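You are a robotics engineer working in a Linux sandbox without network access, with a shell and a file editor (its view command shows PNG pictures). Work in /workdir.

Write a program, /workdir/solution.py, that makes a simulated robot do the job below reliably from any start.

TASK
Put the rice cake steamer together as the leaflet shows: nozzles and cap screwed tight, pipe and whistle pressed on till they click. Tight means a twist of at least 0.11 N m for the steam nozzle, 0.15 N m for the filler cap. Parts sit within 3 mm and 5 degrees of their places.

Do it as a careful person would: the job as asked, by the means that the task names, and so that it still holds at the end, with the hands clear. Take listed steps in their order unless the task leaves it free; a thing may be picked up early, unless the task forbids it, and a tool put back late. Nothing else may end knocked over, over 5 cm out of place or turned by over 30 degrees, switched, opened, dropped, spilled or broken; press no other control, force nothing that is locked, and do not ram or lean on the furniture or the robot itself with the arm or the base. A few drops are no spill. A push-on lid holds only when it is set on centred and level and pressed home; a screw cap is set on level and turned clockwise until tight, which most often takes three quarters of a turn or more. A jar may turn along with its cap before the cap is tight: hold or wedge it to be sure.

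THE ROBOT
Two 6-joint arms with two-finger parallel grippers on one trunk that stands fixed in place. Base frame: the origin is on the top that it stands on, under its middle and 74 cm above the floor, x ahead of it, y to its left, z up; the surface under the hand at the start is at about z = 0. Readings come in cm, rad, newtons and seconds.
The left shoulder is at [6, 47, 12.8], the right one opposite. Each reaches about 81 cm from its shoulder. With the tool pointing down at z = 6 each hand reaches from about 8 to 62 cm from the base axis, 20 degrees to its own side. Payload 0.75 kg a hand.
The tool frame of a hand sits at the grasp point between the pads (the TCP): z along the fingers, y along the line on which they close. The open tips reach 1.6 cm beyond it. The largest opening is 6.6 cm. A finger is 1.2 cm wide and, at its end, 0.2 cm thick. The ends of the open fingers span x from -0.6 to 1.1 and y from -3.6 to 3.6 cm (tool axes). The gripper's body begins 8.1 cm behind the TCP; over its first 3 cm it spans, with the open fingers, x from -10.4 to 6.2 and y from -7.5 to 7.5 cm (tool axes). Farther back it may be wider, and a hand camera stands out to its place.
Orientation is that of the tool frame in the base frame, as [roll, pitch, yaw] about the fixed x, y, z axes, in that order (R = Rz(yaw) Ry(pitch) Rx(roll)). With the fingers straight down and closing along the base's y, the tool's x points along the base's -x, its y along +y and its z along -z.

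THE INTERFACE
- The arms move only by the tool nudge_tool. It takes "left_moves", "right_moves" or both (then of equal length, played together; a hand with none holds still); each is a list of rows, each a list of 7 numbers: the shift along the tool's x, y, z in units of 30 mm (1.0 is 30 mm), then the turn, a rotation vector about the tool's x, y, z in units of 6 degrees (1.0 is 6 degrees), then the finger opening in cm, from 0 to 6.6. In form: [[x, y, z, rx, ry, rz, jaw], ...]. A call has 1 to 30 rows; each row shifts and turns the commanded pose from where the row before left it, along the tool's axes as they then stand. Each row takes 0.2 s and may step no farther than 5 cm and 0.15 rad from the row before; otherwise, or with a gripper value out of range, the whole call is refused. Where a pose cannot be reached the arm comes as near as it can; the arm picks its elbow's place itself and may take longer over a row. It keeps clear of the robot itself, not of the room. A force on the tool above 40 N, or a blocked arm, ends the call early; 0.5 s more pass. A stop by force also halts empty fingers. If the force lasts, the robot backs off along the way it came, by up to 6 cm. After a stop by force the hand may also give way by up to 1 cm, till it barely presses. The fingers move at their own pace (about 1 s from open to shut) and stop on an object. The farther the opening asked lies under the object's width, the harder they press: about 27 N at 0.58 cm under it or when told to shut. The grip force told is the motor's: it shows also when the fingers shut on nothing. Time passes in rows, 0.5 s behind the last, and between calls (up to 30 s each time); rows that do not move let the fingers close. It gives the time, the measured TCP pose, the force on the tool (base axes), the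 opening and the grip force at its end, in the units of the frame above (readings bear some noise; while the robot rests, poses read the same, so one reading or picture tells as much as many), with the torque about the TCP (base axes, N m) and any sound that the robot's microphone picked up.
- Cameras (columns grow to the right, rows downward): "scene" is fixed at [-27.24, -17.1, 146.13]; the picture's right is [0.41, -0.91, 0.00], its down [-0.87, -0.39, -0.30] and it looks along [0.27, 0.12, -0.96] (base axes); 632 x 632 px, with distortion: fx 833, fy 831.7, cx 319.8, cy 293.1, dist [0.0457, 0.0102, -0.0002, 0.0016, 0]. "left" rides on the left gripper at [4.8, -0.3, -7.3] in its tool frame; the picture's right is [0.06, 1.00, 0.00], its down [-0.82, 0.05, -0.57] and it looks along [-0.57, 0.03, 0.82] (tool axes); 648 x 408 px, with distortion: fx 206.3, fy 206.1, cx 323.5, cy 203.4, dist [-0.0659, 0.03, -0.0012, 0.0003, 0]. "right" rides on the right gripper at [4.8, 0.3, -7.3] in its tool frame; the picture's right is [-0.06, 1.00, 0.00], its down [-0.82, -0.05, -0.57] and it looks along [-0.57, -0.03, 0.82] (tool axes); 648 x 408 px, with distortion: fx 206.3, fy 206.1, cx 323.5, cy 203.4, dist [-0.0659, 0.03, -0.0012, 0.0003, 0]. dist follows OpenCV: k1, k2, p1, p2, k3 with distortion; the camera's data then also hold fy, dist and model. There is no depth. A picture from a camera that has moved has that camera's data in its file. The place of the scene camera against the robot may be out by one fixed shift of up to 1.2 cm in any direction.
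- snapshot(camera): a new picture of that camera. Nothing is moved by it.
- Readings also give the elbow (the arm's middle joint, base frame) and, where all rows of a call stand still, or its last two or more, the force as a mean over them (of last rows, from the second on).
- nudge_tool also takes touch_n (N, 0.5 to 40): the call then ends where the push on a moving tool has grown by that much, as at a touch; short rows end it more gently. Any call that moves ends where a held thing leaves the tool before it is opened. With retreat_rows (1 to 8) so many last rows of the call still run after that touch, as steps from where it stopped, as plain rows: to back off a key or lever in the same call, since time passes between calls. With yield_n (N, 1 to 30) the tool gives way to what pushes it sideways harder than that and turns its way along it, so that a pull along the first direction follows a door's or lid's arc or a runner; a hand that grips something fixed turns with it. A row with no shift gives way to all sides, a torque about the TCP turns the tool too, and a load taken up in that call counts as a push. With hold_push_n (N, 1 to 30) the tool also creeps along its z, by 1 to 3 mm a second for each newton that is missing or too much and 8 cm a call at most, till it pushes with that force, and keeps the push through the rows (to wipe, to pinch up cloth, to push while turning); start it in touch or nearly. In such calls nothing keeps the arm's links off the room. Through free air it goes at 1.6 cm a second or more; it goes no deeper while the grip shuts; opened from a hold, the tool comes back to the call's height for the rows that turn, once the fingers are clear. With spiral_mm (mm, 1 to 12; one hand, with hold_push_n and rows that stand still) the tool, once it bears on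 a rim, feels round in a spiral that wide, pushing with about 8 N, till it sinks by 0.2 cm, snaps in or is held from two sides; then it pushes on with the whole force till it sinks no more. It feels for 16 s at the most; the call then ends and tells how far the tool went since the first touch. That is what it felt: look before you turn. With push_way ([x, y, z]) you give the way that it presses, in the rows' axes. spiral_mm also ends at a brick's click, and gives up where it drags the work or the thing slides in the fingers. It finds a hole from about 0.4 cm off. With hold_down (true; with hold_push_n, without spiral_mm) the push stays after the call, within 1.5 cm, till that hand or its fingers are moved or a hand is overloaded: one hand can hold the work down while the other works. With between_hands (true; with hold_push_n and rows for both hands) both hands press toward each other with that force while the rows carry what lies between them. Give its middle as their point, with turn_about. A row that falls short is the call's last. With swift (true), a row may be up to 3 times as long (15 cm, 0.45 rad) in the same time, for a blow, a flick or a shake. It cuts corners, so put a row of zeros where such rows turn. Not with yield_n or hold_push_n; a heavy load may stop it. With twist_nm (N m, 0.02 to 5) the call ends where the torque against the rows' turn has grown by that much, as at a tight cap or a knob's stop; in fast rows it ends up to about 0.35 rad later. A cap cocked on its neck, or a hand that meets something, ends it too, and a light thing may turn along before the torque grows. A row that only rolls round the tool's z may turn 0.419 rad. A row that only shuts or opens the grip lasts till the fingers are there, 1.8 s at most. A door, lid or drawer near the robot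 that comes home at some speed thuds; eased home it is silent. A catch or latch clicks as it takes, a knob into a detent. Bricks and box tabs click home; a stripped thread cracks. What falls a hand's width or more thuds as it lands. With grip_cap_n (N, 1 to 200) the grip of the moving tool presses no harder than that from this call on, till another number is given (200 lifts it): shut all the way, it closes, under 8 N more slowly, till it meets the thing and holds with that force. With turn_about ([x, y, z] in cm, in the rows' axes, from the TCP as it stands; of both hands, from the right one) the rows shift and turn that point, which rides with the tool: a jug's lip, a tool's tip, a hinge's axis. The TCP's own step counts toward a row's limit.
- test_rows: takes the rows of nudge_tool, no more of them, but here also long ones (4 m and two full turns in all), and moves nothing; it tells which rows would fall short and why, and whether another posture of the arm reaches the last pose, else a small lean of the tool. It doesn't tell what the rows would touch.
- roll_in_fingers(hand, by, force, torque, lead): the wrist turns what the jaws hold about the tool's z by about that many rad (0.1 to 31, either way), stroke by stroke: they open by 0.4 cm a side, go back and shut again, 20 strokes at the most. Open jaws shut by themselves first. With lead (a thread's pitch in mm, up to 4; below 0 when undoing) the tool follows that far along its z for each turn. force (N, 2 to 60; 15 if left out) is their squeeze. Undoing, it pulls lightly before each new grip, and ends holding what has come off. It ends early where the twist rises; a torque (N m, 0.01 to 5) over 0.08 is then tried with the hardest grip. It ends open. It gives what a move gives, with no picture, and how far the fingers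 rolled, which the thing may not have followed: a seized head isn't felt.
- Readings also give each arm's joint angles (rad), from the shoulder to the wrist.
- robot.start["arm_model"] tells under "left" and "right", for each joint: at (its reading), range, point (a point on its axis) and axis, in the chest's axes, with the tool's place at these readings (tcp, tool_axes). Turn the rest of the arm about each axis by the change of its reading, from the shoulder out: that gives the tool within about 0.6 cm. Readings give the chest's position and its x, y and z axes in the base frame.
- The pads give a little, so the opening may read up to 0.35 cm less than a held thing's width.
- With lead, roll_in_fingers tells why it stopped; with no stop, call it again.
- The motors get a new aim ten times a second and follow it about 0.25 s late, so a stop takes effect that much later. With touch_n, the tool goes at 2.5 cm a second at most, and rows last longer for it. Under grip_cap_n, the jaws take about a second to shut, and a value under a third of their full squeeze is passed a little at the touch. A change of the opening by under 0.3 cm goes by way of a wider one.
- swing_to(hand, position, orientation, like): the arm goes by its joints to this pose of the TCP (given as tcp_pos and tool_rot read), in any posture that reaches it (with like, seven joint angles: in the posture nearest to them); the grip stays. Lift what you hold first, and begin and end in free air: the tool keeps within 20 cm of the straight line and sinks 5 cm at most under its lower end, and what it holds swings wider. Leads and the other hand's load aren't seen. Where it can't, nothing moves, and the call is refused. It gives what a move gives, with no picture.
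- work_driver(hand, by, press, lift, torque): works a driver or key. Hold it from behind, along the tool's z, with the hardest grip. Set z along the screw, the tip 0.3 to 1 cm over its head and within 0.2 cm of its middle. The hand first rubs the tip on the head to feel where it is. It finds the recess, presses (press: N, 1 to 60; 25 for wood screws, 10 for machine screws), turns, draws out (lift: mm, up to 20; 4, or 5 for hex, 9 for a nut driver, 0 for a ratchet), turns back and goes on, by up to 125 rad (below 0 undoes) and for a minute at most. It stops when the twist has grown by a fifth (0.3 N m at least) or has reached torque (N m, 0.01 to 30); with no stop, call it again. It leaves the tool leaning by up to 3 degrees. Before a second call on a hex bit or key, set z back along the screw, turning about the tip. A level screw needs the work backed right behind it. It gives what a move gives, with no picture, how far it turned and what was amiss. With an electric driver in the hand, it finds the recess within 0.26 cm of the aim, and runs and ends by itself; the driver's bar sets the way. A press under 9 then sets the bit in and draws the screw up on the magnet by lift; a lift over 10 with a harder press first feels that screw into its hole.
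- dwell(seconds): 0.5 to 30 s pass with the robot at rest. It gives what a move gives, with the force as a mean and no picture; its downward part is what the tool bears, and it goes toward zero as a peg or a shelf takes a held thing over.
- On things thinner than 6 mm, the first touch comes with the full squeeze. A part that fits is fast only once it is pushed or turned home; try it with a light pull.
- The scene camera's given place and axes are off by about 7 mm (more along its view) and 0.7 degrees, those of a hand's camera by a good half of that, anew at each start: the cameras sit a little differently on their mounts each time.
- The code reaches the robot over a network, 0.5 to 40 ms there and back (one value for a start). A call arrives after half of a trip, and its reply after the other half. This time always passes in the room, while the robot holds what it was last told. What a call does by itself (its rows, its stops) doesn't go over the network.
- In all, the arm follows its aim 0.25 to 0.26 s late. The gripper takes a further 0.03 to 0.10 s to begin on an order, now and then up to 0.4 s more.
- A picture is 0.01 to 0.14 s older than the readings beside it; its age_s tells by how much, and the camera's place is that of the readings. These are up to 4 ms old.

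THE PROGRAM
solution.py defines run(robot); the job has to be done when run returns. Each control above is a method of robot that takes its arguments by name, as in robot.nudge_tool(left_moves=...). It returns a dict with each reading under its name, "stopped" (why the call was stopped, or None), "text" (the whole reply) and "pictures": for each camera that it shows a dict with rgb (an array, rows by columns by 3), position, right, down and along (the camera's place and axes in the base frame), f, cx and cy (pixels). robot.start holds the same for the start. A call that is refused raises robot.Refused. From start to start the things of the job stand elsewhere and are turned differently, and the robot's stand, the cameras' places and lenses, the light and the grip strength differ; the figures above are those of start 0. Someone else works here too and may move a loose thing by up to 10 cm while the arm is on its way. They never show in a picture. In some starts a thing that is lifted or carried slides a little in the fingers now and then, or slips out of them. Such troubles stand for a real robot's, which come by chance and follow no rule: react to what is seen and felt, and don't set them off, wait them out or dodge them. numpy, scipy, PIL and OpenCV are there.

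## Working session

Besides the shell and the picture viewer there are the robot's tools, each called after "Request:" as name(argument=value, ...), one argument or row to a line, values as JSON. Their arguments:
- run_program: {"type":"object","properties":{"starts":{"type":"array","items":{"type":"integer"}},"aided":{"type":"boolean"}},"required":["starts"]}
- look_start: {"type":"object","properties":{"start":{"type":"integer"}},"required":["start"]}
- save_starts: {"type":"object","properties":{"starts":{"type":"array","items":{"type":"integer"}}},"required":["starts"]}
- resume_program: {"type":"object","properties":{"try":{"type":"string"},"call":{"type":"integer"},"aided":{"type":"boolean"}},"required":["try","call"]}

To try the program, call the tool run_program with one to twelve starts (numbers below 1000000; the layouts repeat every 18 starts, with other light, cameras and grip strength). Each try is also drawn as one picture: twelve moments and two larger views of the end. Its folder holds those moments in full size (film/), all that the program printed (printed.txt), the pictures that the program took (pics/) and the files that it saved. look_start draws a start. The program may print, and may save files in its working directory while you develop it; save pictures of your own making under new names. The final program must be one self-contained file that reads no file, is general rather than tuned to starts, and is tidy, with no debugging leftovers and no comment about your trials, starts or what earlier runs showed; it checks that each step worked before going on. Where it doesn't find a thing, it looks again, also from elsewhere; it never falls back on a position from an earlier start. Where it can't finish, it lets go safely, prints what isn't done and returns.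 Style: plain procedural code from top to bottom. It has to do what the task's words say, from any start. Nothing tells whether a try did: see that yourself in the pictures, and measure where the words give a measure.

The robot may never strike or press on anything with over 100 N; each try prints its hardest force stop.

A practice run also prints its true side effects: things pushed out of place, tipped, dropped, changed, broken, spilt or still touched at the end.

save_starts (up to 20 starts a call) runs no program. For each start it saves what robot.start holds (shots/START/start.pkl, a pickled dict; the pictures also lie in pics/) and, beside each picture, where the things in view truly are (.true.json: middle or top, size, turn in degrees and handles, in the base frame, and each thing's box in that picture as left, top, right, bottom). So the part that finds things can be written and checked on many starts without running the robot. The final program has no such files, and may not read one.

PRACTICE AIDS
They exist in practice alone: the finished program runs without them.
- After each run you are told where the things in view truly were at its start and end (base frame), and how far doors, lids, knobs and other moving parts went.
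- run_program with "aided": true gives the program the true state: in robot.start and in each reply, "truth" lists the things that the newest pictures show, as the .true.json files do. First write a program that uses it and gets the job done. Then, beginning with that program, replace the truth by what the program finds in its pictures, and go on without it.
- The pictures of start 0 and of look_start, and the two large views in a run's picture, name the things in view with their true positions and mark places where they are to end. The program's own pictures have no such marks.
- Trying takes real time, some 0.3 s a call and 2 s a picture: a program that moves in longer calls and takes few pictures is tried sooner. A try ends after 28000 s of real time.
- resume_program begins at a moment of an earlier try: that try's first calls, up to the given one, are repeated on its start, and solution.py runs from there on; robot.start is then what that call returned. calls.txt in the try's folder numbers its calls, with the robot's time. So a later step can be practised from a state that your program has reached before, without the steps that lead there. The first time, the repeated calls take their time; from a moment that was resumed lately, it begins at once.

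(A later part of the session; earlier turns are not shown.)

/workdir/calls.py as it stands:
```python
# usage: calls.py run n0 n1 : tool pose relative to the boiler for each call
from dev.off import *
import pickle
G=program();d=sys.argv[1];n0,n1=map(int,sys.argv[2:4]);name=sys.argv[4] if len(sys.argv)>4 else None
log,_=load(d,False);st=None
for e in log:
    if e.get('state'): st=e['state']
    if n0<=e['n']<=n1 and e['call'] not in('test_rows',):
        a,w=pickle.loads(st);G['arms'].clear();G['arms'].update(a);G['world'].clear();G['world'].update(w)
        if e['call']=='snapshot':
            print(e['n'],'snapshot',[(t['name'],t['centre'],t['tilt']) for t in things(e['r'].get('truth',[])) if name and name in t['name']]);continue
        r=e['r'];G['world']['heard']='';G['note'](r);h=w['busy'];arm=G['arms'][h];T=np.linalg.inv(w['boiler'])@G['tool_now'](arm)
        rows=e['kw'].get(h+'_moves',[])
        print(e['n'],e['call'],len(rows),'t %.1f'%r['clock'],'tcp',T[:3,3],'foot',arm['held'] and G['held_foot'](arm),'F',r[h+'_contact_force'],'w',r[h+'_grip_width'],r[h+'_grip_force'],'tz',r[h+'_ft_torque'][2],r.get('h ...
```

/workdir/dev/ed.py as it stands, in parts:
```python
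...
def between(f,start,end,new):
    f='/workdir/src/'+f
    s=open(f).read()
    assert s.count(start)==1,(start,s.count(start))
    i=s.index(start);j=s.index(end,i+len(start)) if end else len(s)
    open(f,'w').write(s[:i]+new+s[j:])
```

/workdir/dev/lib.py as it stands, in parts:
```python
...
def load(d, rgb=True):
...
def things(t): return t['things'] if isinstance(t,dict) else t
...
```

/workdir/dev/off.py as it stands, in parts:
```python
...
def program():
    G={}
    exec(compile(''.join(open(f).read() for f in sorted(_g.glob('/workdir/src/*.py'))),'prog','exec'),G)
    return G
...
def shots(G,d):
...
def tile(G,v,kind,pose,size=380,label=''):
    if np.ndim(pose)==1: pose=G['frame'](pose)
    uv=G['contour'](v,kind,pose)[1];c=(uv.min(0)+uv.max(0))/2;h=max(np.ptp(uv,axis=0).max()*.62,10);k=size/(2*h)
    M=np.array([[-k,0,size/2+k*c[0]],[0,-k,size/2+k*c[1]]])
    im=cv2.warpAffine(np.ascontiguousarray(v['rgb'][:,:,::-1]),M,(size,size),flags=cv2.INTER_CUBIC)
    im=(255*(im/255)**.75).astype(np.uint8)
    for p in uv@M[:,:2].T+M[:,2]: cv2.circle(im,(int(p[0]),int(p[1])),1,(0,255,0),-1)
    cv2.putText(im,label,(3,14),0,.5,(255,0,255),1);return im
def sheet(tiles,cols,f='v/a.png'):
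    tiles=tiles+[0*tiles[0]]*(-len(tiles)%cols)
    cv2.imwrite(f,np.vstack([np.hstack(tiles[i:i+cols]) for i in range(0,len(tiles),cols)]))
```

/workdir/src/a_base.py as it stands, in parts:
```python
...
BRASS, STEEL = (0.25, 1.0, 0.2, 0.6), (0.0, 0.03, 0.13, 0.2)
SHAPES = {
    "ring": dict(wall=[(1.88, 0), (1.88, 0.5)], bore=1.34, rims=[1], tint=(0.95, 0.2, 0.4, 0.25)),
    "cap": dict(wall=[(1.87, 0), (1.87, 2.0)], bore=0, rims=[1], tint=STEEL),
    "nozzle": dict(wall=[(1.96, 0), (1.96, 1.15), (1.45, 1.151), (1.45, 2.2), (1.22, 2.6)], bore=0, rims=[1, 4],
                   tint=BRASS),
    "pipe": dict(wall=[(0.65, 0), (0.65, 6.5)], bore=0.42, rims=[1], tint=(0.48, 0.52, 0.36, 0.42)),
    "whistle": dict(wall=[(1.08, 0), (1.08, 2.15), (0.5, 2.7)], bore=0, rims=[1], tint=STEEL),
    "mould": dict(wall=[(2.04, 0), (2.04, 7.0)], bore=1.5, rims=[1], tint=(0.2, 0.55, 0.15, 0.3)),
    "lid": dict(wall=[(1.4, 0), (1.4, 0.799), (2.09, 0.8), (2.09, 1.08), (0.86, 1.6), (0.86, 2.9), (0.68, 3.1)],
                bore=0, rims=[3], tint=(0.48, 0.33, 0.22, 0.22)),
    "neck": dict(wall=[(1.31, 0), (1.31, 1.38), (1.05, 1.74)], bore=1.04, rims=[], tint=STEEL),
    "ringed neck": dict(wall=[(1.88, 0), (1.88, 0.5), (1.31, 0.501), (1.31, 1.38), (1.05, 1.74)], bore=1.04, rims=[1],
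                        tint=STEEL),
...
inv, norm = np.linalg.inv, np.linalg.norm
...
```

View /workdir/v/a.png

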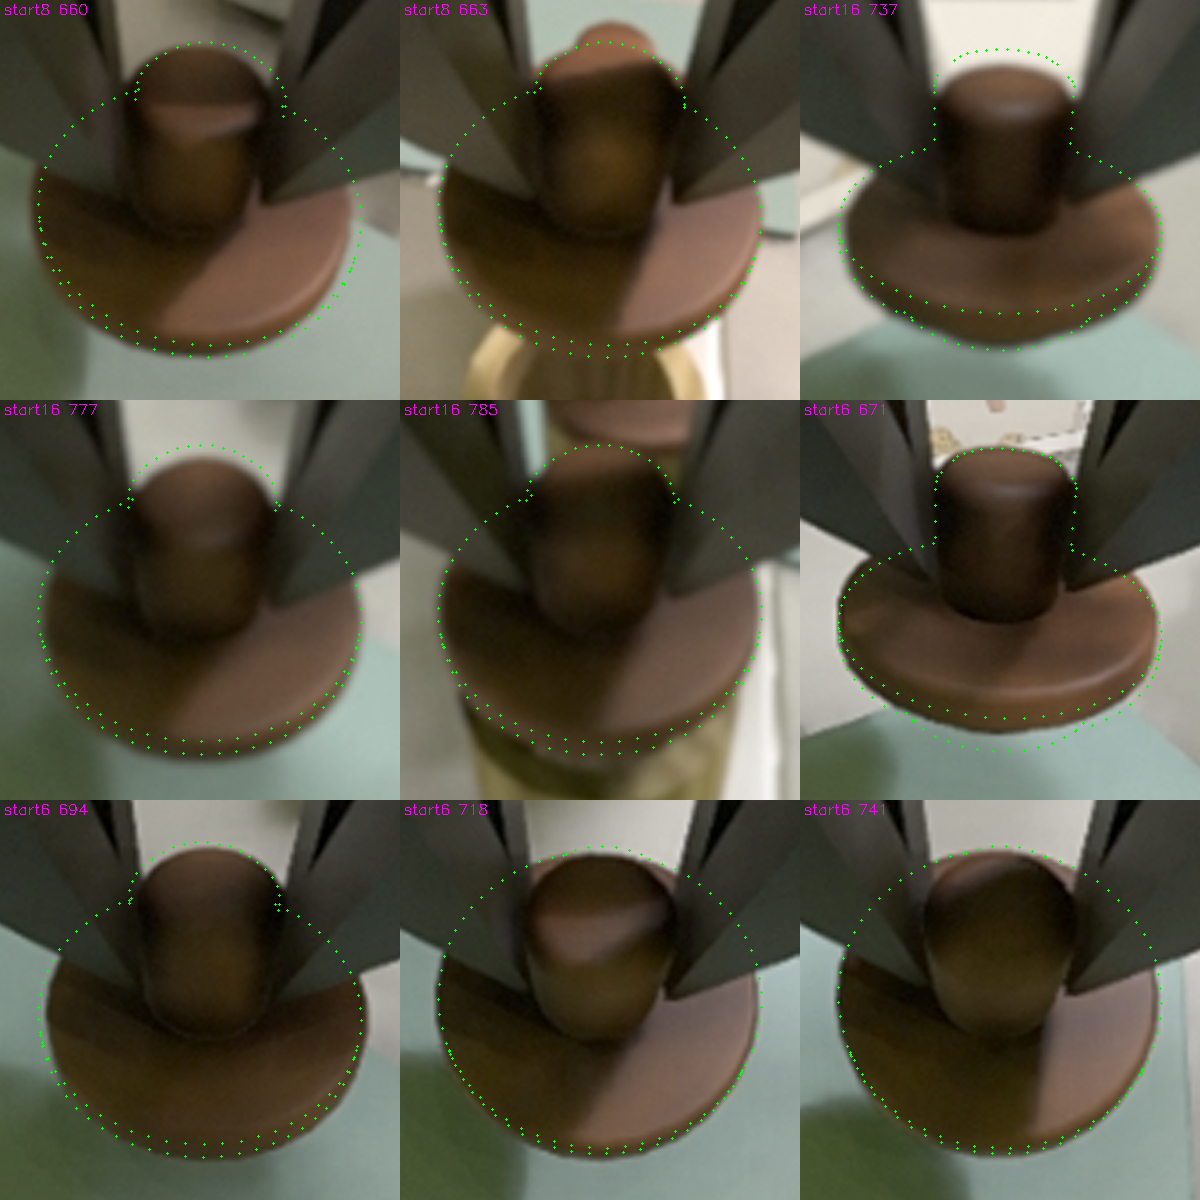

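```bash
cd /workdir; cat > held.py <<'E'
# dataset of held snapshots: pickles (run,n,kind,view,grip before,truth z of foot,tilt)
from dev.off import *
import pickle
G=program();NAME=dict(ring='sealing',cap='filler',nozzle='steam',pipe='whistle pipe',mould='bamboo',lid='mould lid',whistle='@')
out=[]
for d in sorted(os.listdir('runs')):
  if d[:3] not in sys.argv[1:] or not os.path.exists(f'runs/{d}/pics'): continue
  first=None
  for n,arm,v in shots(G,d):
    h=arm['held']
    if not h: first=None;continue
    k=h['kind'];T=v['tool']@h['grip'];c=G['apply'](T,[0,0,G['height'](k)/2])
    if first is None: first=(n,h['grip'].copy())
    tr=sorted((t for t in things(v['truth']) if NAME[k] in t['name'] or k=='whistle' and t['name']=='whistle'),key=lambda t:np.linalg.norm(t['centre']-c))
    tr=tr[0] if tr and np.linalg.norm(tr[0]['centre']-c)<4 else None
    keep={q:v[q] for q in v if q not in('layers','tint','free','truth')}
    out.append(dict(run=d,n=n,kind=k,view=keep,grip=h['grip'].copy(),first=first,truth=tr,arm={q:arm[q] for q in arm if q!='held'},quality=h['quality']))
pickle.dump(out,open('/tmp/held.pkl','wb'))
seq={}
for o in out: seq.setdefault((o['run'],o['first'][0],o['kind']),[]).append(o)
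for key,L in seq.items():
    row=[]
    for o in L:
        if not o['truth']: continue
        T=o['view']['tool']@o['first'][1];c=G['apply'](T,[0,0,G['height'](o['kind'])/2])
        row.append((o['n'],o['truth']['centre'][2]-c[2],o['truth']['tilt'],np.degrees(np.arccos(min(1,T[2,2])))))
    if any(abs(r[1])>.22 or abs(r[2]-r[3])>3.5 for r in row[:3]): print(key,' '.join('%d:%+.2f,%d/%.0f'%r for r in row[:7]))
print(len(seq),len(out))
E
python3 held.py 028
```

```text
('028_start10', 77, 'ring') 77:+0.04,1/0 80:-0.37,1/1 85:-0.37,1/0 87:-0.38,1/0 89:-0.39,1/0
('028_start10', 376, 'nozzle') 376:+0.08,0/0 379:+0.02,0/0 382:-0.35,1/1 386:-0.35,1/1 388:-0.30,0/0
('028_start6', 741, 'lid') 741:+0.00,0/0 744:+0.28,1/1 747:+0.21,2/2 750:+0.22,2/2 753:+0.29,2/2 756:+0.25,2/2 761:+0.25,2/2
132 682
```

```bash
cd /workdir; cat > t46.py <<'E'
from dev.off import *
import pickle
G=program();D=pickle.load(open('/tmp/held.pkl','rb'));tiles=[]
L=[o for o in D if o['kind']=='lid' and o['n']==o['first'][0] and o['grip'][0,2]<-.35]
print([(o['run'],o['n'],round(o['grip'][0,2],2)) for o in L])
for o in L[:6]:
    v=G['develop'](o['arm'],dict(o['view']));v['rgb']=np.clip(v['rgb']*1.6,0,255).astype(np.uint8)
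    tiles.append(tile(G,v,'lid',v['tool']@o['grip'],420,o['run'][4:]+' %d'%o['n']))
sheet(tiles,3)
E
python3 t46.py
```

```text
[('028_start1', 657, np.float64(-0.42)), ('028_start10', 671, np.float64(-0.42)), ('028_start16', 737, np.float64(-0.57)), ('028_start2', 635, np.float64(-0.42)), ('028_start6', 671, np.float64(-0.58)), ('028_start8', 637, np.float64(-0.42))]
```

View /workdir/v/a.png

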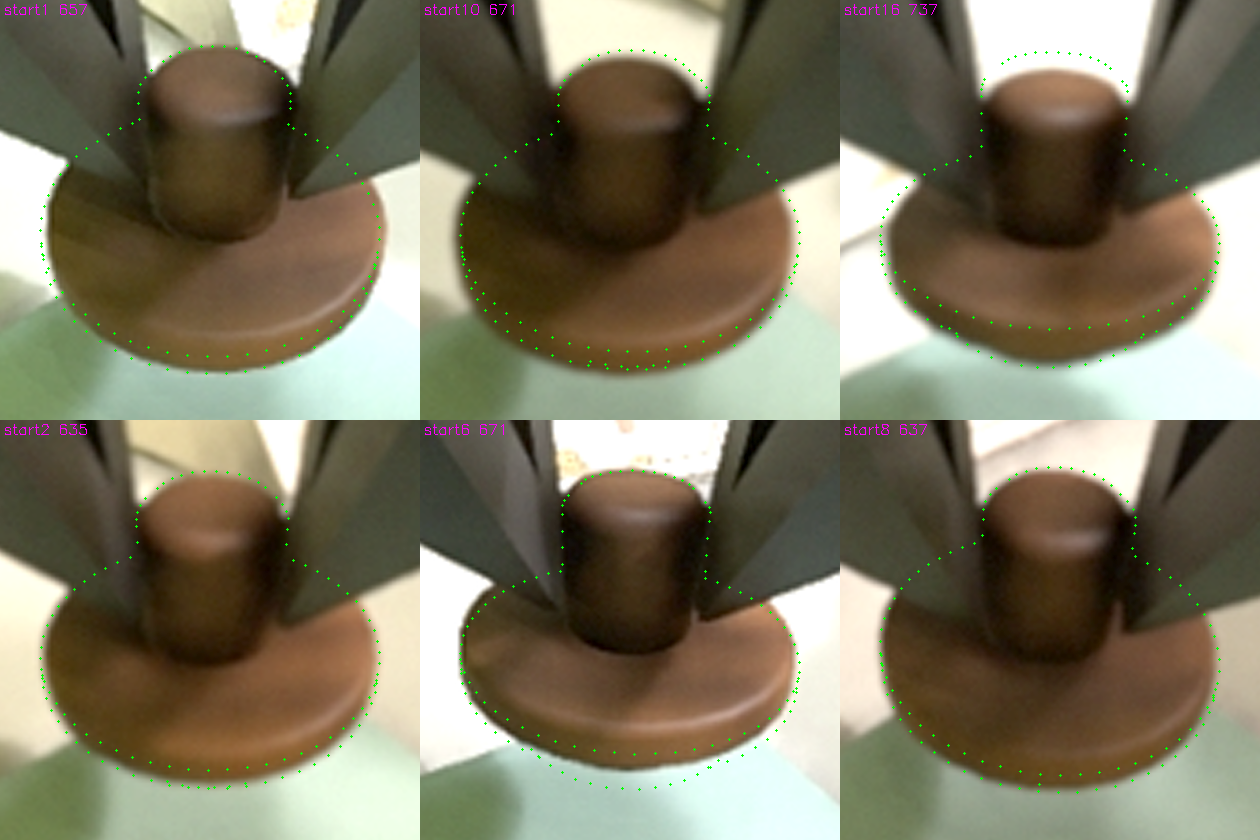

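```bash
cd /workdir; cat > stand.py <<'E'
# dataset of close views of standing parts (position by the program's own belief)
from dev.off import *
import pickle,random
G=program();out={}
for d in sorted(os.listdir('runs')):
  if d[:3] not in sys.argv[1:] or not os.path.exists(f'runs/{d}/pics'): continue
  for n,arm,v in shots(G,d):
    if arm['held'] or G['world']['boiler'] is None or n<48 or arm['width']<2.2: continue
    for t in G['world']['parts']+G['in_sight']():
        f=G['foot_of'](t);dist=np.linalg.norm(f-v['eye'][:3,3])
        if dist<17:
            hit=G['locate'](v,t['kind'],f,0.4)
            if hit and hit[2]>.75 and hit[1]>.4 and abs(arm['width']-2*G['radius'](t['kind']))>.5:
                out.setdefault(t['kind'],[]).append(dict(run=d,n=n,foot=hit[0],dist=dist,on='at' in t,arm={q:arm[q] for q in arm if q!='held'},view={q:v[q] for q in v if q not in('layers','tint','free','truth')}))
random.seed(1)
for k in out:
    print(k,len(out[k]));random.shuffle(out[k]);out[k]=sorted(out[k],key=lambda o:o['dist']+4*random.random())[:60]
pickle.dump(out,open('/tmp/stand.pkl','wb'))
E
time python3 stand.py 028
cat > shapefit.py <<'E'
from dev.off import *
import pickle
G=program();S=pickle.load(open('/tmp/stand.pkl','rb'))
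M={
'lid':([2.09,.7,1.15,.86,1.55,2.9,.68,3.1],lambda p:dict(wall=[(1.3,0),(1.0,p[1]-.001),(p[0],p[1]),(p[0],p[2]),(p[3],p[4]),(p[3],p[5]),(p[6],p[7])],rims=[3,4])),
'whistle':([1.08,2.15,.5,2.7,.2],lambda p:dict(wall=[(p[0],0),(p[0],p[1]),(p[2],p[3])],bore=p[4],rims=[1,2])),
'pipe':([.65,6.5,.42],lambda p:dict(wall=[(p[0],0),(p[0],p[1])],bore=p[2])),
'cap':([1.87,1.85,1.72,2.0],lambda p:dict(wall=[(p[0],0),(p[0],p[1]),(p[2],p[3])],rims=[2])),
'nozzle':([1.96,1.15,1.45,2.2,1.22,2.6],lambda p:dict(wall=[(p[0],0),(p[0],p[1]),(p[2],p[1]+.001),(p[2],p[3]),(p[4],p[5])])),
'mould':([2.04,7,1.5],lambda p:dict(wall=[(p[0],0),(p[0],p[1])],bore=p[2])),
'ring':([1.88,.5,1.34],lambda p:dict(wall=[(p[0],0),(p[0],p[1])],bore=p[2])),
}
for k in sys.argv[1:]:
    p,mk=M[k];p=np.array(p,float);V=[(G['develop'](o['arm'],dict(o['view'])),G['frame'](o['foot'])) for o in S[k][:40]]
    def Q(p,re=(1.5,1.25)):
        if p is not None: G['SHAPES'][k].update(mk(p))
        return np.mean([G['fit'](v,k,T,np.array([1,1,0,0,0,0]),re)[1] for v,T in V])
    q0=Q(None);best=Q(p)
    for step in (.1,.05,.025,.0125):
      for _ in range(2):
        for i in range(len(p)):
            for s in (step,-step):
                c=p.copy();c[i]+=s;q=Q(c)
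                if q>best+2e-4: best,p=q,c;break
    print(k,'%.3f -> %.3f'%(q0,best),p.round(3).tolist(),flush=True);Q(p)
    sheet([tile(G,v,k,G['fit'](v,k,T,np.array([1,1,0,0,0,0]))[0],300) for v,T in V[:8]],4,'v/s_%s.png'%k)
E
(python3 shapefit.py lid whistle pipe & python3 shapefit.py cap nozzle mould ring; wait)
```

```text
ring 22
cap 59
stud 257
ringed neck 10
nozzle 167
whistle 38
pipe 2
spigot 79
lid 75
mould 3
cap 0.528 -> 0.578 [1.87, 1.95, 1.845, 1.975]
lid 0.621 -> 0.620 [2.09, 0.812, 1.15, 0.81, 1.35, 2.95, 0.58, 3.113]
nozzle 0.648 -> 0.664 [1.96, 1.2, 1.462, 2.2, 1.208, 2.6]
real	0m47.359s
user	0m46.526s
sys	0m0.874s
prog:263: RuntimeWarning: divide by zero encountered in scalar divide
Traceback (most recent call last):
  File "/workdir/shapefit.py", line 18, in <module>
    q0=Q(None);best=Q(p)
                    ~^^^
  File "/workdir/shapefit.py", line 17, in Q
    return np.mean([G['fit'](v,k,T,np.array([1,1,0,0,0,0]),re)[1] for v,T in V])
                    ~~~~~~~~^^^^^^^^^^^^^^^^^^^^^^^^^^^^^^^^^^
  File "prog", line 322, in fit
  File "prog", line 283, in contour
  File "prog", line 256, in outline
TypeError: can't multiply sequence by non-int of type 'numpy.bool'
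Traceback (most recent call last):
  File "/workdir/shapefit.py", line 18, in <module>
    q0=Q(None);best=Q(p)
                    ~^^^
  File "/workdir/shapefit.py", line 17, in Q
    return np.mean([G['fit'](v,k,T,np.array([1,1,0,0,0,0]),re)[1] for v,T in V])
                    ~~~~~~~~^^^^^^^^^^^^^^^^^^^^^^^^^^^^^^^^^^
  File "prog", line 322, in fit
  File "prog", line 283, in contour
  File "prog", line 256, in outline
TypeError: can't multiply sequence by non-int of type 'numpy.bool'
```

```bash
cd /workdir; sed -i "s/dist=np.linalg.norm(f-v\['eye'\]\[:3,3\])/dist=np.linalg.norm(f+[0,0,G['height'](t['kind'])]-v['eye'][:3,3])/; s/if dist<17/if dist<15.5/" stand.py; python3 stand.py 028 | tr '\n' ' '; sed -i "s/update(mk(p))/update(mk(p.tolist()))/; s/(p\[0\],p\[1\]),(p\[2\],p\[3\])\],rims=\[2\]/(p[0],p[1]),(p[2],max(p[3],p[1]+.01))],rims=[2]/" shapefit.py; (python3 shapefit.py whistle pipe ring & python3 shapefit.py mould; wait); python3 -c "
import cv2,numpy as np
cv2.imwrite('v/a.png',np.vstack([cv2.imread('v/s_%s.png'%k) for k in ('lid','cap')]))"
```

```text
ring 22 cap 59 stud 234 ringed neck 10 nozzle 193 whistle 48 pipe 41 spigot 74 mould 104 lid 98 mould 0.687 -> 0.698 [2.04, 6.988, 1.512]
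whistle 0.599 -> 0.586 [1.08, 2.15, 0.488, 2.762, 0.188]
pipe 0.653 -> 0.713 [0.625, 6.5, 0.42]
ring 0.767 -> 0.785 [1.892, 0.475, 1.352]
```

View /workdir/v/a.png

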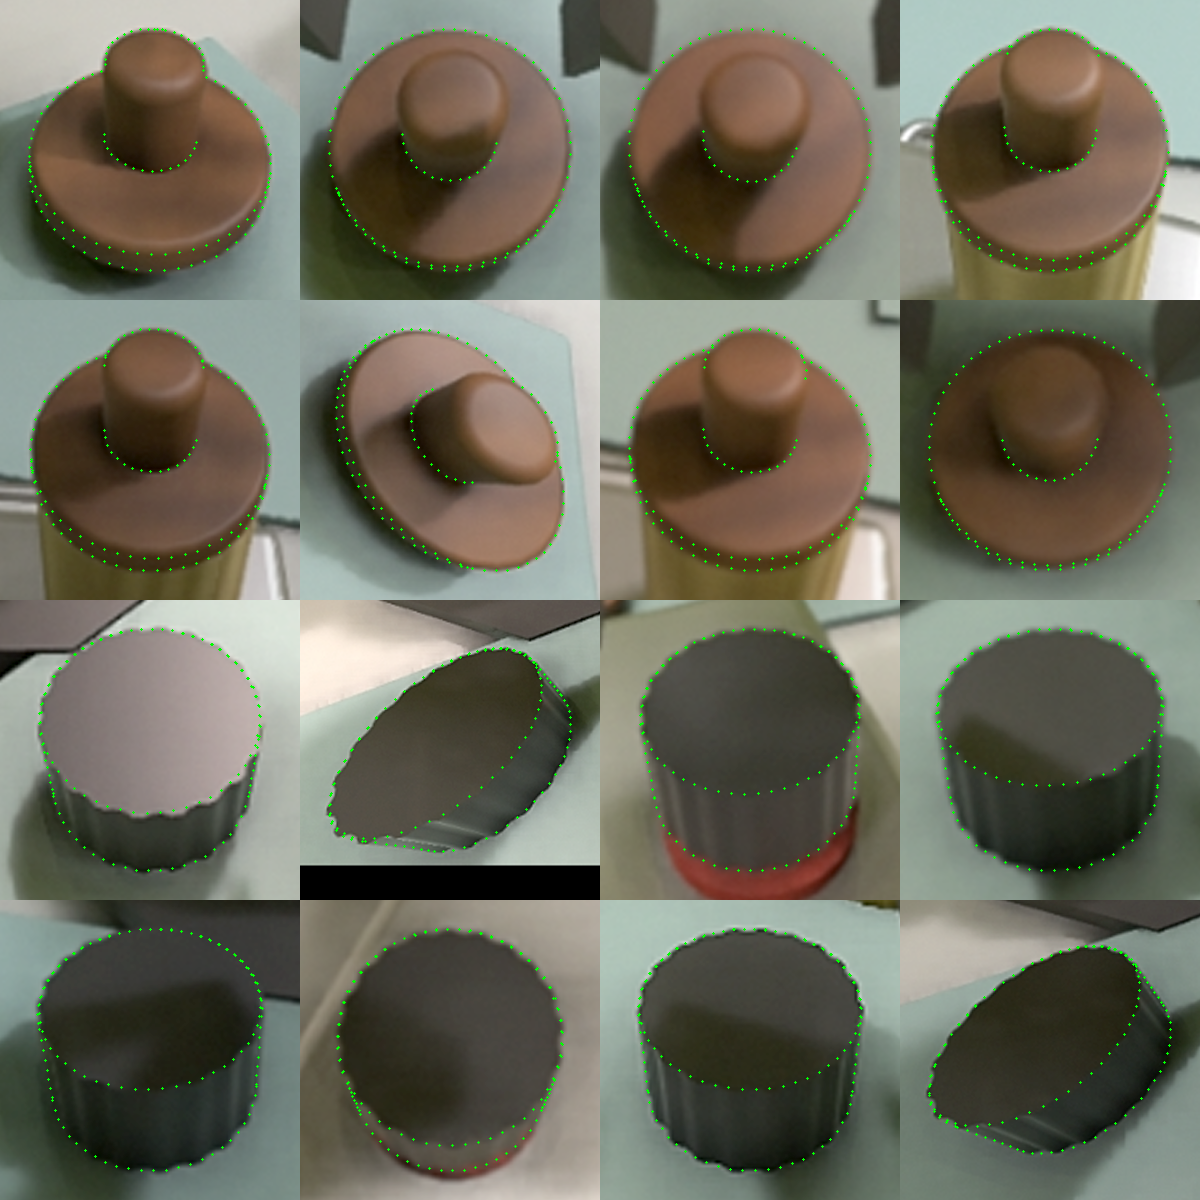

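```bash
cd /workdir; python3 - <<'E'
from dev.ed import *
between('a_base.py','SHAPES = {','    "neck"','''SHAPES = {
    "ring": dict(wall=[(1.89, 0), (1.89, 0.48)], bore=1.35, rims=[1], tint=(0.95, 0.2, 0.4, 0.25)),
    "cap": dict(wall=[(1.855, 0), (1.855, 1.98)], bore=0, rims=[1], tint=STEEL),
    "nozzle": dict(wall=[(1.96, 0), (1.96, 1.2), (1.46, 1.201), (1.46, 2.2), (1.21, 2.6)], bore=0, rims=[1, 4],
                   tint=BRASS),
    "pipe": dict(wall=[(0.625, 0), (0.625, 6.5)], bore=0.42, rims=[1], tint=(0.48, 0.52, 0.36, 0.42)),
    "whistle": dict(wall=[(1.08, 0), (1.08, 2.15), (0.49, 2.74)], bore=0.19, rims=[1, 2], tint=STEEL),
    "mould": dict(wall=[(2.04, 0), (2.04, 7.0)], bore=1.51, rims=[1], tint=(0.2, 0.55, 0.15, 0.3)),
    "lid": dict(wall=[(1.15, 0), (1.45, 0.799), (2.09, 0.8), (2.09, 1.17), (0.82, 1.35), (0.82, 2.95), (0.6, 3.1)],
                bore=0, rims=[3, 4], tint=(0.48, 0.33, 0.22, 0.22)),
''')
sub('a_base.py',('[(1.88, 0), (1.88, 0.5), (1.31, 0.501)','[(1.89, 0), (1.89, 0.48), (1.31, 0.481)'))
E
cat > t47.py <<'E'
from dev.off import *
G=program();tiles=[]
for spec in sys.argv[2:]:
  d,ns=spec.split(':');ns=list(map(int,ns.split(',')))
  for n,arm,v in shots(G,d):
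    if n in ns:
        k=sys.argv[1];t=min((p for p in G['world']['parts']+G['world']['fittings'] if p['kind']==k),key=lambda p:np.linalg.norm(G['foot_of'](p)-v['tool'][:3,3]));f=G['foot_of'](t)
        T,q,fr=G['fit'](v,k,G['frame'](f),np.array([1,1,0,0,0,0]))
        body=G['circle'](.6*G['radius'](k),G['height'](k)*.9,8)+f
        print(d,n,T[:3,3]-f,'q %.2f free %.2f'%(q,fr),G['tinted'](v,k,T,np.zeros((1,3))),np.median(G['sample'](v['tint'],G['pixels'](v,body)),0),G['locate'](v,k,f,1))
        tiles.append(tile(G,v,k,f,300,d[4:]+' %d'%n))
sheet(tiles,4)
E
python3 t47.py cap 028_start9:129,135,141 028_start16:155,162 028_start4:127 028_start7:131 028_start10:130
```

```text
028_start9 129 [0.04 0.1  0.  ] q 0.45 free 1.00 [0.85] [ 0.01  0.07 27.4 ] (array([21.65,  9.52,  9.52]), np.float64(0.38402343746377704), np.float64(1.0), np.float64(0.8246642950964373))
028_start9 135 [0.   0.02 0.  ] q 0.45 free 1.00 [0.89] [ 0.01  0.03 24.62] (array([21.66,  9.51,  9.52]), np.float64(0.40508992622712275), np.float64(1.0), np.float64(0.8949866935718349))
028_start9 141 [0.04 0.01 0.  ] q 0.46 free 1.00 [0.86] [-0.02  0.08 29.26] (array([21.66,  9.51,  9.52]), np.float64(0.3977960085950511), np.float64(1.0), np.float64(0.8485185734572699))
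028_start16 155 [0.04 0.05 0.  ] q 0.52 free 1.00 [0.98] [-0.01  0.04 38.22] (array([19.3 ,  4.96,  9.52]), np.float64(0.5160111144923368), np.float64(1.0), np.float64(0.9804301553191516))
028_start16 162 [0.01 0.04 0.  ] q 0.53 free 1.00 [0.98] [-0.01  0.06 33.48] (array([19.31,  4.96,  9.52]), np.float64(0.525741098279997), np.float64(1.0), np.float64(0.9756507134480583))
028_start4 127 [-0.04  0.06  0.  ] q 0.49 free 1.00 [0.94] [ 0.01  0.06 33.4 ] (array([19.03, 10.  ,  9.52]), np.float64(0.40191561725290714), np.float64(1.0), np.float64(0.9372313420391182))
028_start7 131 [ 0.05 -0.02  0.  ] q 0.55 free 1.00 [0.93] [ 0.01  0.05 40.19] (array([19.22, 10.04,  9.52]), np.float64(0.4411549535356087), np.float64(1.0), np.float64(0.9268960189988583))
028_start10 130 [0.04 0.02 0.  ] q 0.52 free 1.00 [0.89] [ 0.    0.04 42.69] (array([20.23,  8.95,  9.52]), np.float64(0.5185660907647356), np.float64(1.0), np.float64(0.8885427941967198))
```

View /workdir/v/a.png

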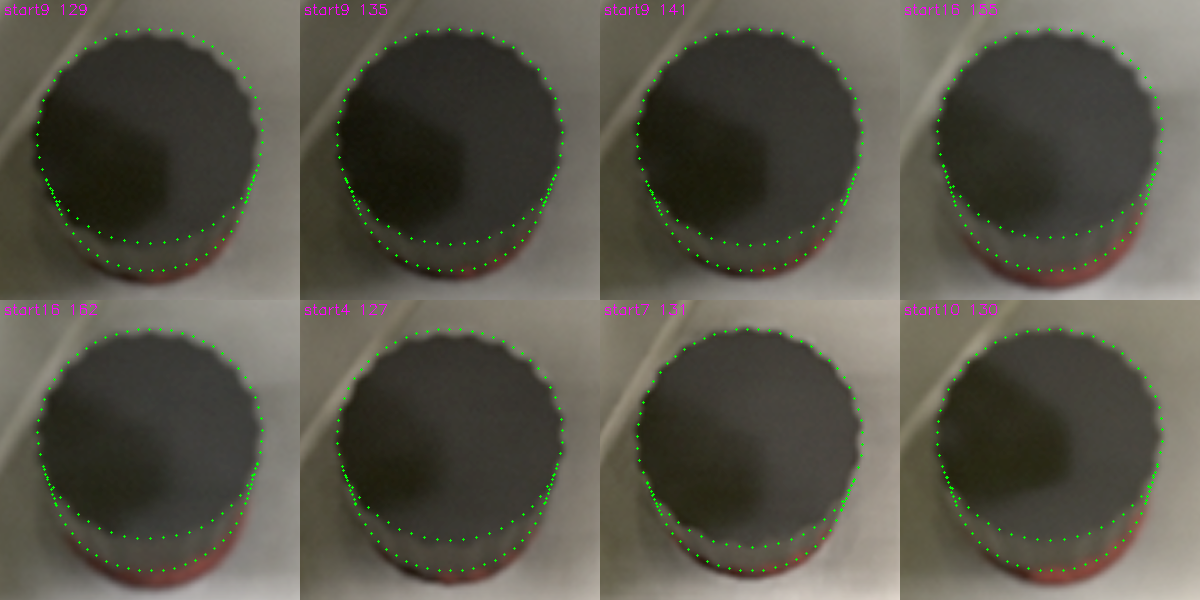

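```bash
cd /workdir; for s in 4 16 0; do echo == $s; grep -E 'mark s[1-6]$|nip|stroke 1[0-9][0-9][0-9]|left the tool' runs/028_start$s/trace.txt | cut -c1-100; done; python3 calls.py 028_start4 340 362 | cut -c1-200; python3 - <<'E'
import pickle
for s in (12,11,0):
    r=pickle.load(open(f'shots/{s}/start.pkl','rb'));print(s,r['left_tcp_pos'],r['left_tool_rot'],r['left_joint angles'],r['right_tcp_pos'],r['right_joint angles'])
print([ (s,pickle.load(open(f'shots/{s}/start.pkl','rb'))['left_tcp_pos']) for s in range(18)])
E
cat runs/028_start12/calls.txt | cut -c1-200; cat runs/028_start12/trace.txt
```

```text
== 4
  93 == mark s1
 167   stroke 1078 [-0.02 -0.01 -0.06] q 0.45 0.01 
 175   stroke 1110 [ 0.11  0.04 -0.11] q 0.47 -0.23 
 177   nip 16 20.398761054074487 0.37 
 179 == mark s2
 249   stroke 1078 [ 0.    0.01 -0.04] q 0.54 0.18 
 255   stroke 1084 [ 0.1   0.03 -0.09] q 0.55 -0.17 
 257   nip 16 21.017538807487508 0.22 
 259 == mark s3
 326   stroke 1078 [-0.01  0.04  0.02] q 0.60 0.15 
 334   stroke 1090 [-0.09  0.08 -0.06] q 0.58 -0.22 
 336   nip 16 21.63311820635098 0.11 
 338   nip 24 21.631048067845782 0.04 
 346   stroke 1098 [ 0.   -0.    0.14] q 0.26 -0.09 
 348   nip 16 21.805947307105694 0.03 
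 350   STOPPED stopped in row 10 (left hand): the held thing left the tool; the commanded pose is no
 351   nip 24 15.19295556243881 0.04 
 359   stroke 1132 [-0.1   0.13  0.05] q 0.24 -0.13 
 361   nip 16 20.741084461508887 0.25 
 363 == mark s4
 432   stroke 1078 [-0.   -0.02 -0.02] q 0.62 0.09 
 440   stroke 1097 [ 0.02  0.03 -0.07] q 0.60 -0.19 
 442   nip 16 21.198764022799384 0.22 
 444 == mark s5
 509   stroke 1067 [ 0.02 -0.01 -0.05] q 0.59 -0.22 
 515   stroke 1080 [ 0.    0.02 -0.05] q 0.59 -0.27 
 517   nip 16 20.12747752441835 0.49 
 519 == mark s6
== 16
  80 == mark s1
 219   stroke 1079 [0.21 0.05 0.01] q 0.48 0.03 
 226   stroke 1092 [-0.    0.13 -0.18] q 0.50 -0.16 
 228   nip 16 20.776463608263622 0.27 
 230 == mark s2
 303   stroke 1080 [-0.    0.01 -0.11] q 0.53 0.1 
 310   stroke 1095 [-0.02 -0.03 -0.08] q 0.53 -0.22 
 312   nip 16 21.614417548622264 0.14 
 314   nip 24 21.44365857414334 0.07 
 323   stroke 1097 [-0.03 -0.12 -0.12] q 0.54 -0.25 
 325   nip 16 20.974979164994437 0.14 
 327   nip 24 19.99190465301118 0.48 
 329 == mark s3
 410   stroke 1070 [-0.01 -0.03 -0.03] q 0.62 -0.19 
 417   stroke 1075 [-0.04 -0.02 -0.06] q 0.57 -0.19 
 419   nip 16 20.128479280101036 0.47 
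 421 == mark s4
 485   stroke 1075 [-0.02 -0.02 -0.  ] q 0.64 -0.13 
 493   stroke 1095 [-0.02 -0.01 -0.04] q 0.59 -0.14 
 495   nip 16 21.884642176116554 0.02 
 497   nip 24 21.25099242821416 0.17 
 503   stroke 1098 [ 0.02  0.01 -0.04] q 0.59 -0.23 
 505   nip 16 20.51497343394104 0.37 
 507 == mark s5
 569   stroke 1071 [-0.02 -0.    0.01] q 0.60 -0.21 
 576   stroke 1075 [-0.02 -0.02 -0.05] q 0.58 -0.17 
 578   nip 16 20.796891706296012 0.21 
 580 == mark s6
== 0
  77 == mark s1
 142   stroke 1078 [ 0.09 -0.13  0.1 ] q 0.46 0.09 
 151   stroke 1084 [-0.05  0.13 -0.14] q 0.56 -0.15 
 153   nip 16 20.977372096215266 0.15 
 155   nip 24 19.813170836511315 0.48 
 157 == mark s2
 250   stroke 1068 [ 0.02  0.03 -0.1 ] q 0.61 -0.2 
 259   stroke 1073 [-0.05  0.04 -0.08] q 0.62 -0.17 
 261   nip 16 20.894974487545635 0.24 
 263 == mark s3
 329   stroke 1076 [-0.03 -0.02 -0.05] q 0.62 0.06 
 337   stroke 1089 [-0.01  0.02 -0.05] q 0.62 -0.11 
 339   nip 16 21.448228820671662 0.1 
 341   nip 24 21.755940692249435 0.09 
 349   stroke 1097 [ 0.04  0.1  -0.05] q 0.61 -0.04 
 351   nip 16 20.909571368704043 0.28 
 353 == mark s4
 411   stroke 1075 [-0.01 -0.01 -0.02] q 0.63 0.07 
 418   stroke 1096 [-0.01 -0.   -0.04] q 0.57 -0.19 
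 420   nip 16 21.550009950322494 0.08 
 422   nip 24 20.384263662224605 0.42 
 424 == mark s5
 482   stroke 1075 [-0.05 -0.03 -0.05] q 0.66 -0.21 
 489   stroke 1079 [-0.03  0.   -0.03] q 0.63 -0.07 
 491   nip 16 21.739924827693752 0.01 
 493   nip 24 21.055315249089624 0.24 
 495 == mark s6
340 nudge_tool 10 t 611.1 tcp [-3.54  3.42 10.61] foot None F [-0.1, -3.0, -0.6] w 5.12 0.0 tz 0.02  
341 nudge_tool 3 t 612.4 tcp [-3.44  3.5  10.51] foot None F [0.5, -2.0, -0.5] w 5.12 0.1 tz 0.02  
342 nudge_tool 3 t 613.5 tcp [-3.47  3.46 10.48] foot None F [-0.3, 0.8, -1.8] w 5.12 0.2 tz -0.05  
343 nudge_tool 3 t 615.2 tcp [-3.43  3.4  10.49] foot None F [0.5, -2.2, -1.0] w 3.84 15.4 tz 0.03  
344 nudge_tool 24 t 616.3 tcp [-3.82  3.1  10.53] foot None F [-0.6, -4.5, 0.5] w 3.68 14.3 tz -0.09  stopped in row 3 (left hand): the torque grew by the amount asked; the
345 swing_to 0 t 617.0 tcp [-3.82  3.09 10.53] foot None F [-0.1, -3.0, -0.7] w 3.64 13.1 tz 0.11  
346 snapshot []
347 nudge_tool 3 t 618.2 tcp [-3.76  3.03 10.53] foot None F [0.0, -2.0, -0.8] w 3.64 13.0 tz 0.1  
348 nudge_tool 12 t 621.1 tcp [-4.6   3.01 10.55] foot None F [-6.5, 1.7, -3.5] w 2.76 14.8 tz 0.03  
349 nudge_tool 3 t 622.2 tcp [-4.6   3.01 10.55] foot None F [-6.2, 1.2, -4.6] w 2.75 19.3 tz 0.0  
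350 nudge_tool 12 t 624.6 tcp [-5.38  3.08 10.62] foot None F [-0.4, 1.3, -1.2] w 0.0 25.8 tz 0.04  stopped in row 10 (left hand): the held thing left the tool; the comma
351 swing_to 0 t 625.3 tcp [-5.41  3.07 10.62] foot None F [-1.0, -1.9, -0.2] w 0.0 25.9 tz 0.01  
352 nudge_tool 3 t 627.0 tcp [-5.39  3.03 10.63] foot None F [0.4, 0.3, -0.6] w 5.1 0.1 tz 0.0  
353 nudge_tool 9 t 629.3 tcp [-3.35  3.45 10.3 ] foot None F [0.5, -0.5, 0.0] w 5.1 0.1 tz 0.02  
354 nudge_tool 3 t 630.4 tcp [-3.38  3.41 10.33] foot None F [0.2, 1.6, -0.6] w 5.1 0.2 tz 0.0  
355 nudge_tool 3 t 631.7 tcp [-3.43  3.37 10.34] foot None F [-0.6, 4.5, -2.4] w 5.1 0.1 tz -0.03  
356 nudge_tool 3 t 633.4 tcp [-3.33  3.31 10.36] foot None F [0.8, 5.5, 0.2] w 3.85 15.5 tz -0.02  
357 nudge_tool 24 t 635.7 tcp [-4.13  3.25 10.37] foot None F [0.6, -1.1, 0.7] w 3.53 14.8 tz -0.13  stopped in row 5 (left hand): the torque grew by the amount asked; the
358 swing_to 0 t 636.4 tcp [-4.13  3.25 10.37] foot None F [-0.4, 3.8, -0.6] w 3.5 15.1 tz 0.02  
359 snapshot []
360 nudge_tool 3 t 637.5 tcp [-4.13  3.25 10.37] foot None F [-0.8, 4.5, 0.2] w 3.5 14.5 tz -0.01  
361 nudge_tool 12 t 640.5 tcp [-4.68  3.5  10.35] foot None F [-4.7, 7.1, 2.9] w 2.99 13.9 tz 0.25  
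362 nudge_tool 3 t 641.8 tcp [-4.38  3.3  10.37] foot None F [-0.9, 2.6, -0.9] w 5.11 0.1 tz 0.05  
12 [29.01, 1.36, 24.88] [3.129, -0.005, 3.141] [1.103, 0.789, 0.0, 0.251, 0.0, 2.114, 1.103] [36.79, -31.76, 25.12] [0.461, -0.042, 0.0, 1.545, -0.002, 1.651, 0.456]
11 [30.03, 46.95, 32.65] [3.142, -0.007, -3.142] [0.002, -0.337, 0.0, 1.585, 0.0, 1.901, 0.002] [30.02, -46.98, 32.27] [-0.002, -0.34, 0.0, 1.6, 0.002, 1.89, -0.003]
0 [30.06, 46.98, 32.65] [-3.141, -0.005, -3.14] [0.002, -0.335, 0.0, 1.583, 0.0, 1.901, 0.002] [30.06, -46.99, 32.36] [0.002, -0.339, 0.0, 1.595, -0.002, 1.892, -0.002]
[(0, [30.06, 46.98, 32.65]), (1, [33.02, 12.94, 25.04]), (2, [33.0, 12.96, 24.99]), (3, [32.8, 13.39, 25.0]), (4, [33.99, 10.05, 24.98]), (5, [27.79, 8.36, 27.23]), (6, [39.67, 46.94, 29.57]), (7, [34.0, 9.98, 24.91]), (8, [34.65, 7.5, 24.87]), (9, [34.29, 9.03, 25.0]), (10, [34.51, 8.02, 24.92]), (11, [30.03, 46.95, 32.65]), (12, [29.01, 1.36, 24.88]), (13, [34.05, 9.92, 24.96]), (14, [33.04, 12.93, 24.95]), (15, [33.59, 11.32, 24.94]), (16, [39.6, 46.98, 24.94]), (17, [34.78, 6.85, 24.87])]
1 1.3 s swing_to
2 3.6 s nudge_tool
3 4.4 s swing_to
   3 GAVE UP a place is out of the left hand's reach
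   3 CRASH le "solution.py", line 707, in park
    move(arm, raised(tool_now(arm), 1), pose)
    ~~~~^^^^^^^^^^^^^^^^^^^^^^^^^^^^^^^^^^^^^
  File "solution.py", line 574, in move
    raise Trouble("a place is out of the %s hand's reach" % arm["hand"])
<run_path>.Trouble: a place is out of the left hand's reach

During handling of the above exception, another exception occurred:

Traceback (most recent call last):
  File "solution.py", line 1213, in run
    _run(_W)
    ~~~~^^^^
  File "solution.py", line 1175, in run
    withdraw((todo or JOB)[0][0])
    ~~~~~~~~^^^^^^^^^^^^^^^^^^^^^
  File "solution.py", line 1142, in withdraw
    arm = arms[world["busy"]]
          ~~~~^^^^^^^^^^^^^^^
KeyError: None
```

```bash
cd /workdir; ls; wc -l src/*.py
```

```text
build.py
calls.py
dev
held.py
mont.py
pics
runs
seg.sh
shapefit.py
shots
solution.py
src
src_v1
stand.py
start0
sum.py
t1.py
t10.py
t11.py
t12.py
t13.py
t14.py
t15.py
t16.py
t2.py
t20.py
t21.py
t22.py
t23.py
t3.py
t30.py
t31.py
t32.py
t4.py
t40.py
t41.py
t42.py
t43.py
t44.py
t45.py
t46.py
t47.py
t5.py
t6.py
t7.py
t8.py
t9.py
tr.sh
tt.py
v
  190 src/a_base.py
  192 src/b_vision.py
  110 src/c_calib.py
  194 src/d_motion.py
  489 src/e_steps.py
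 1175 total
```

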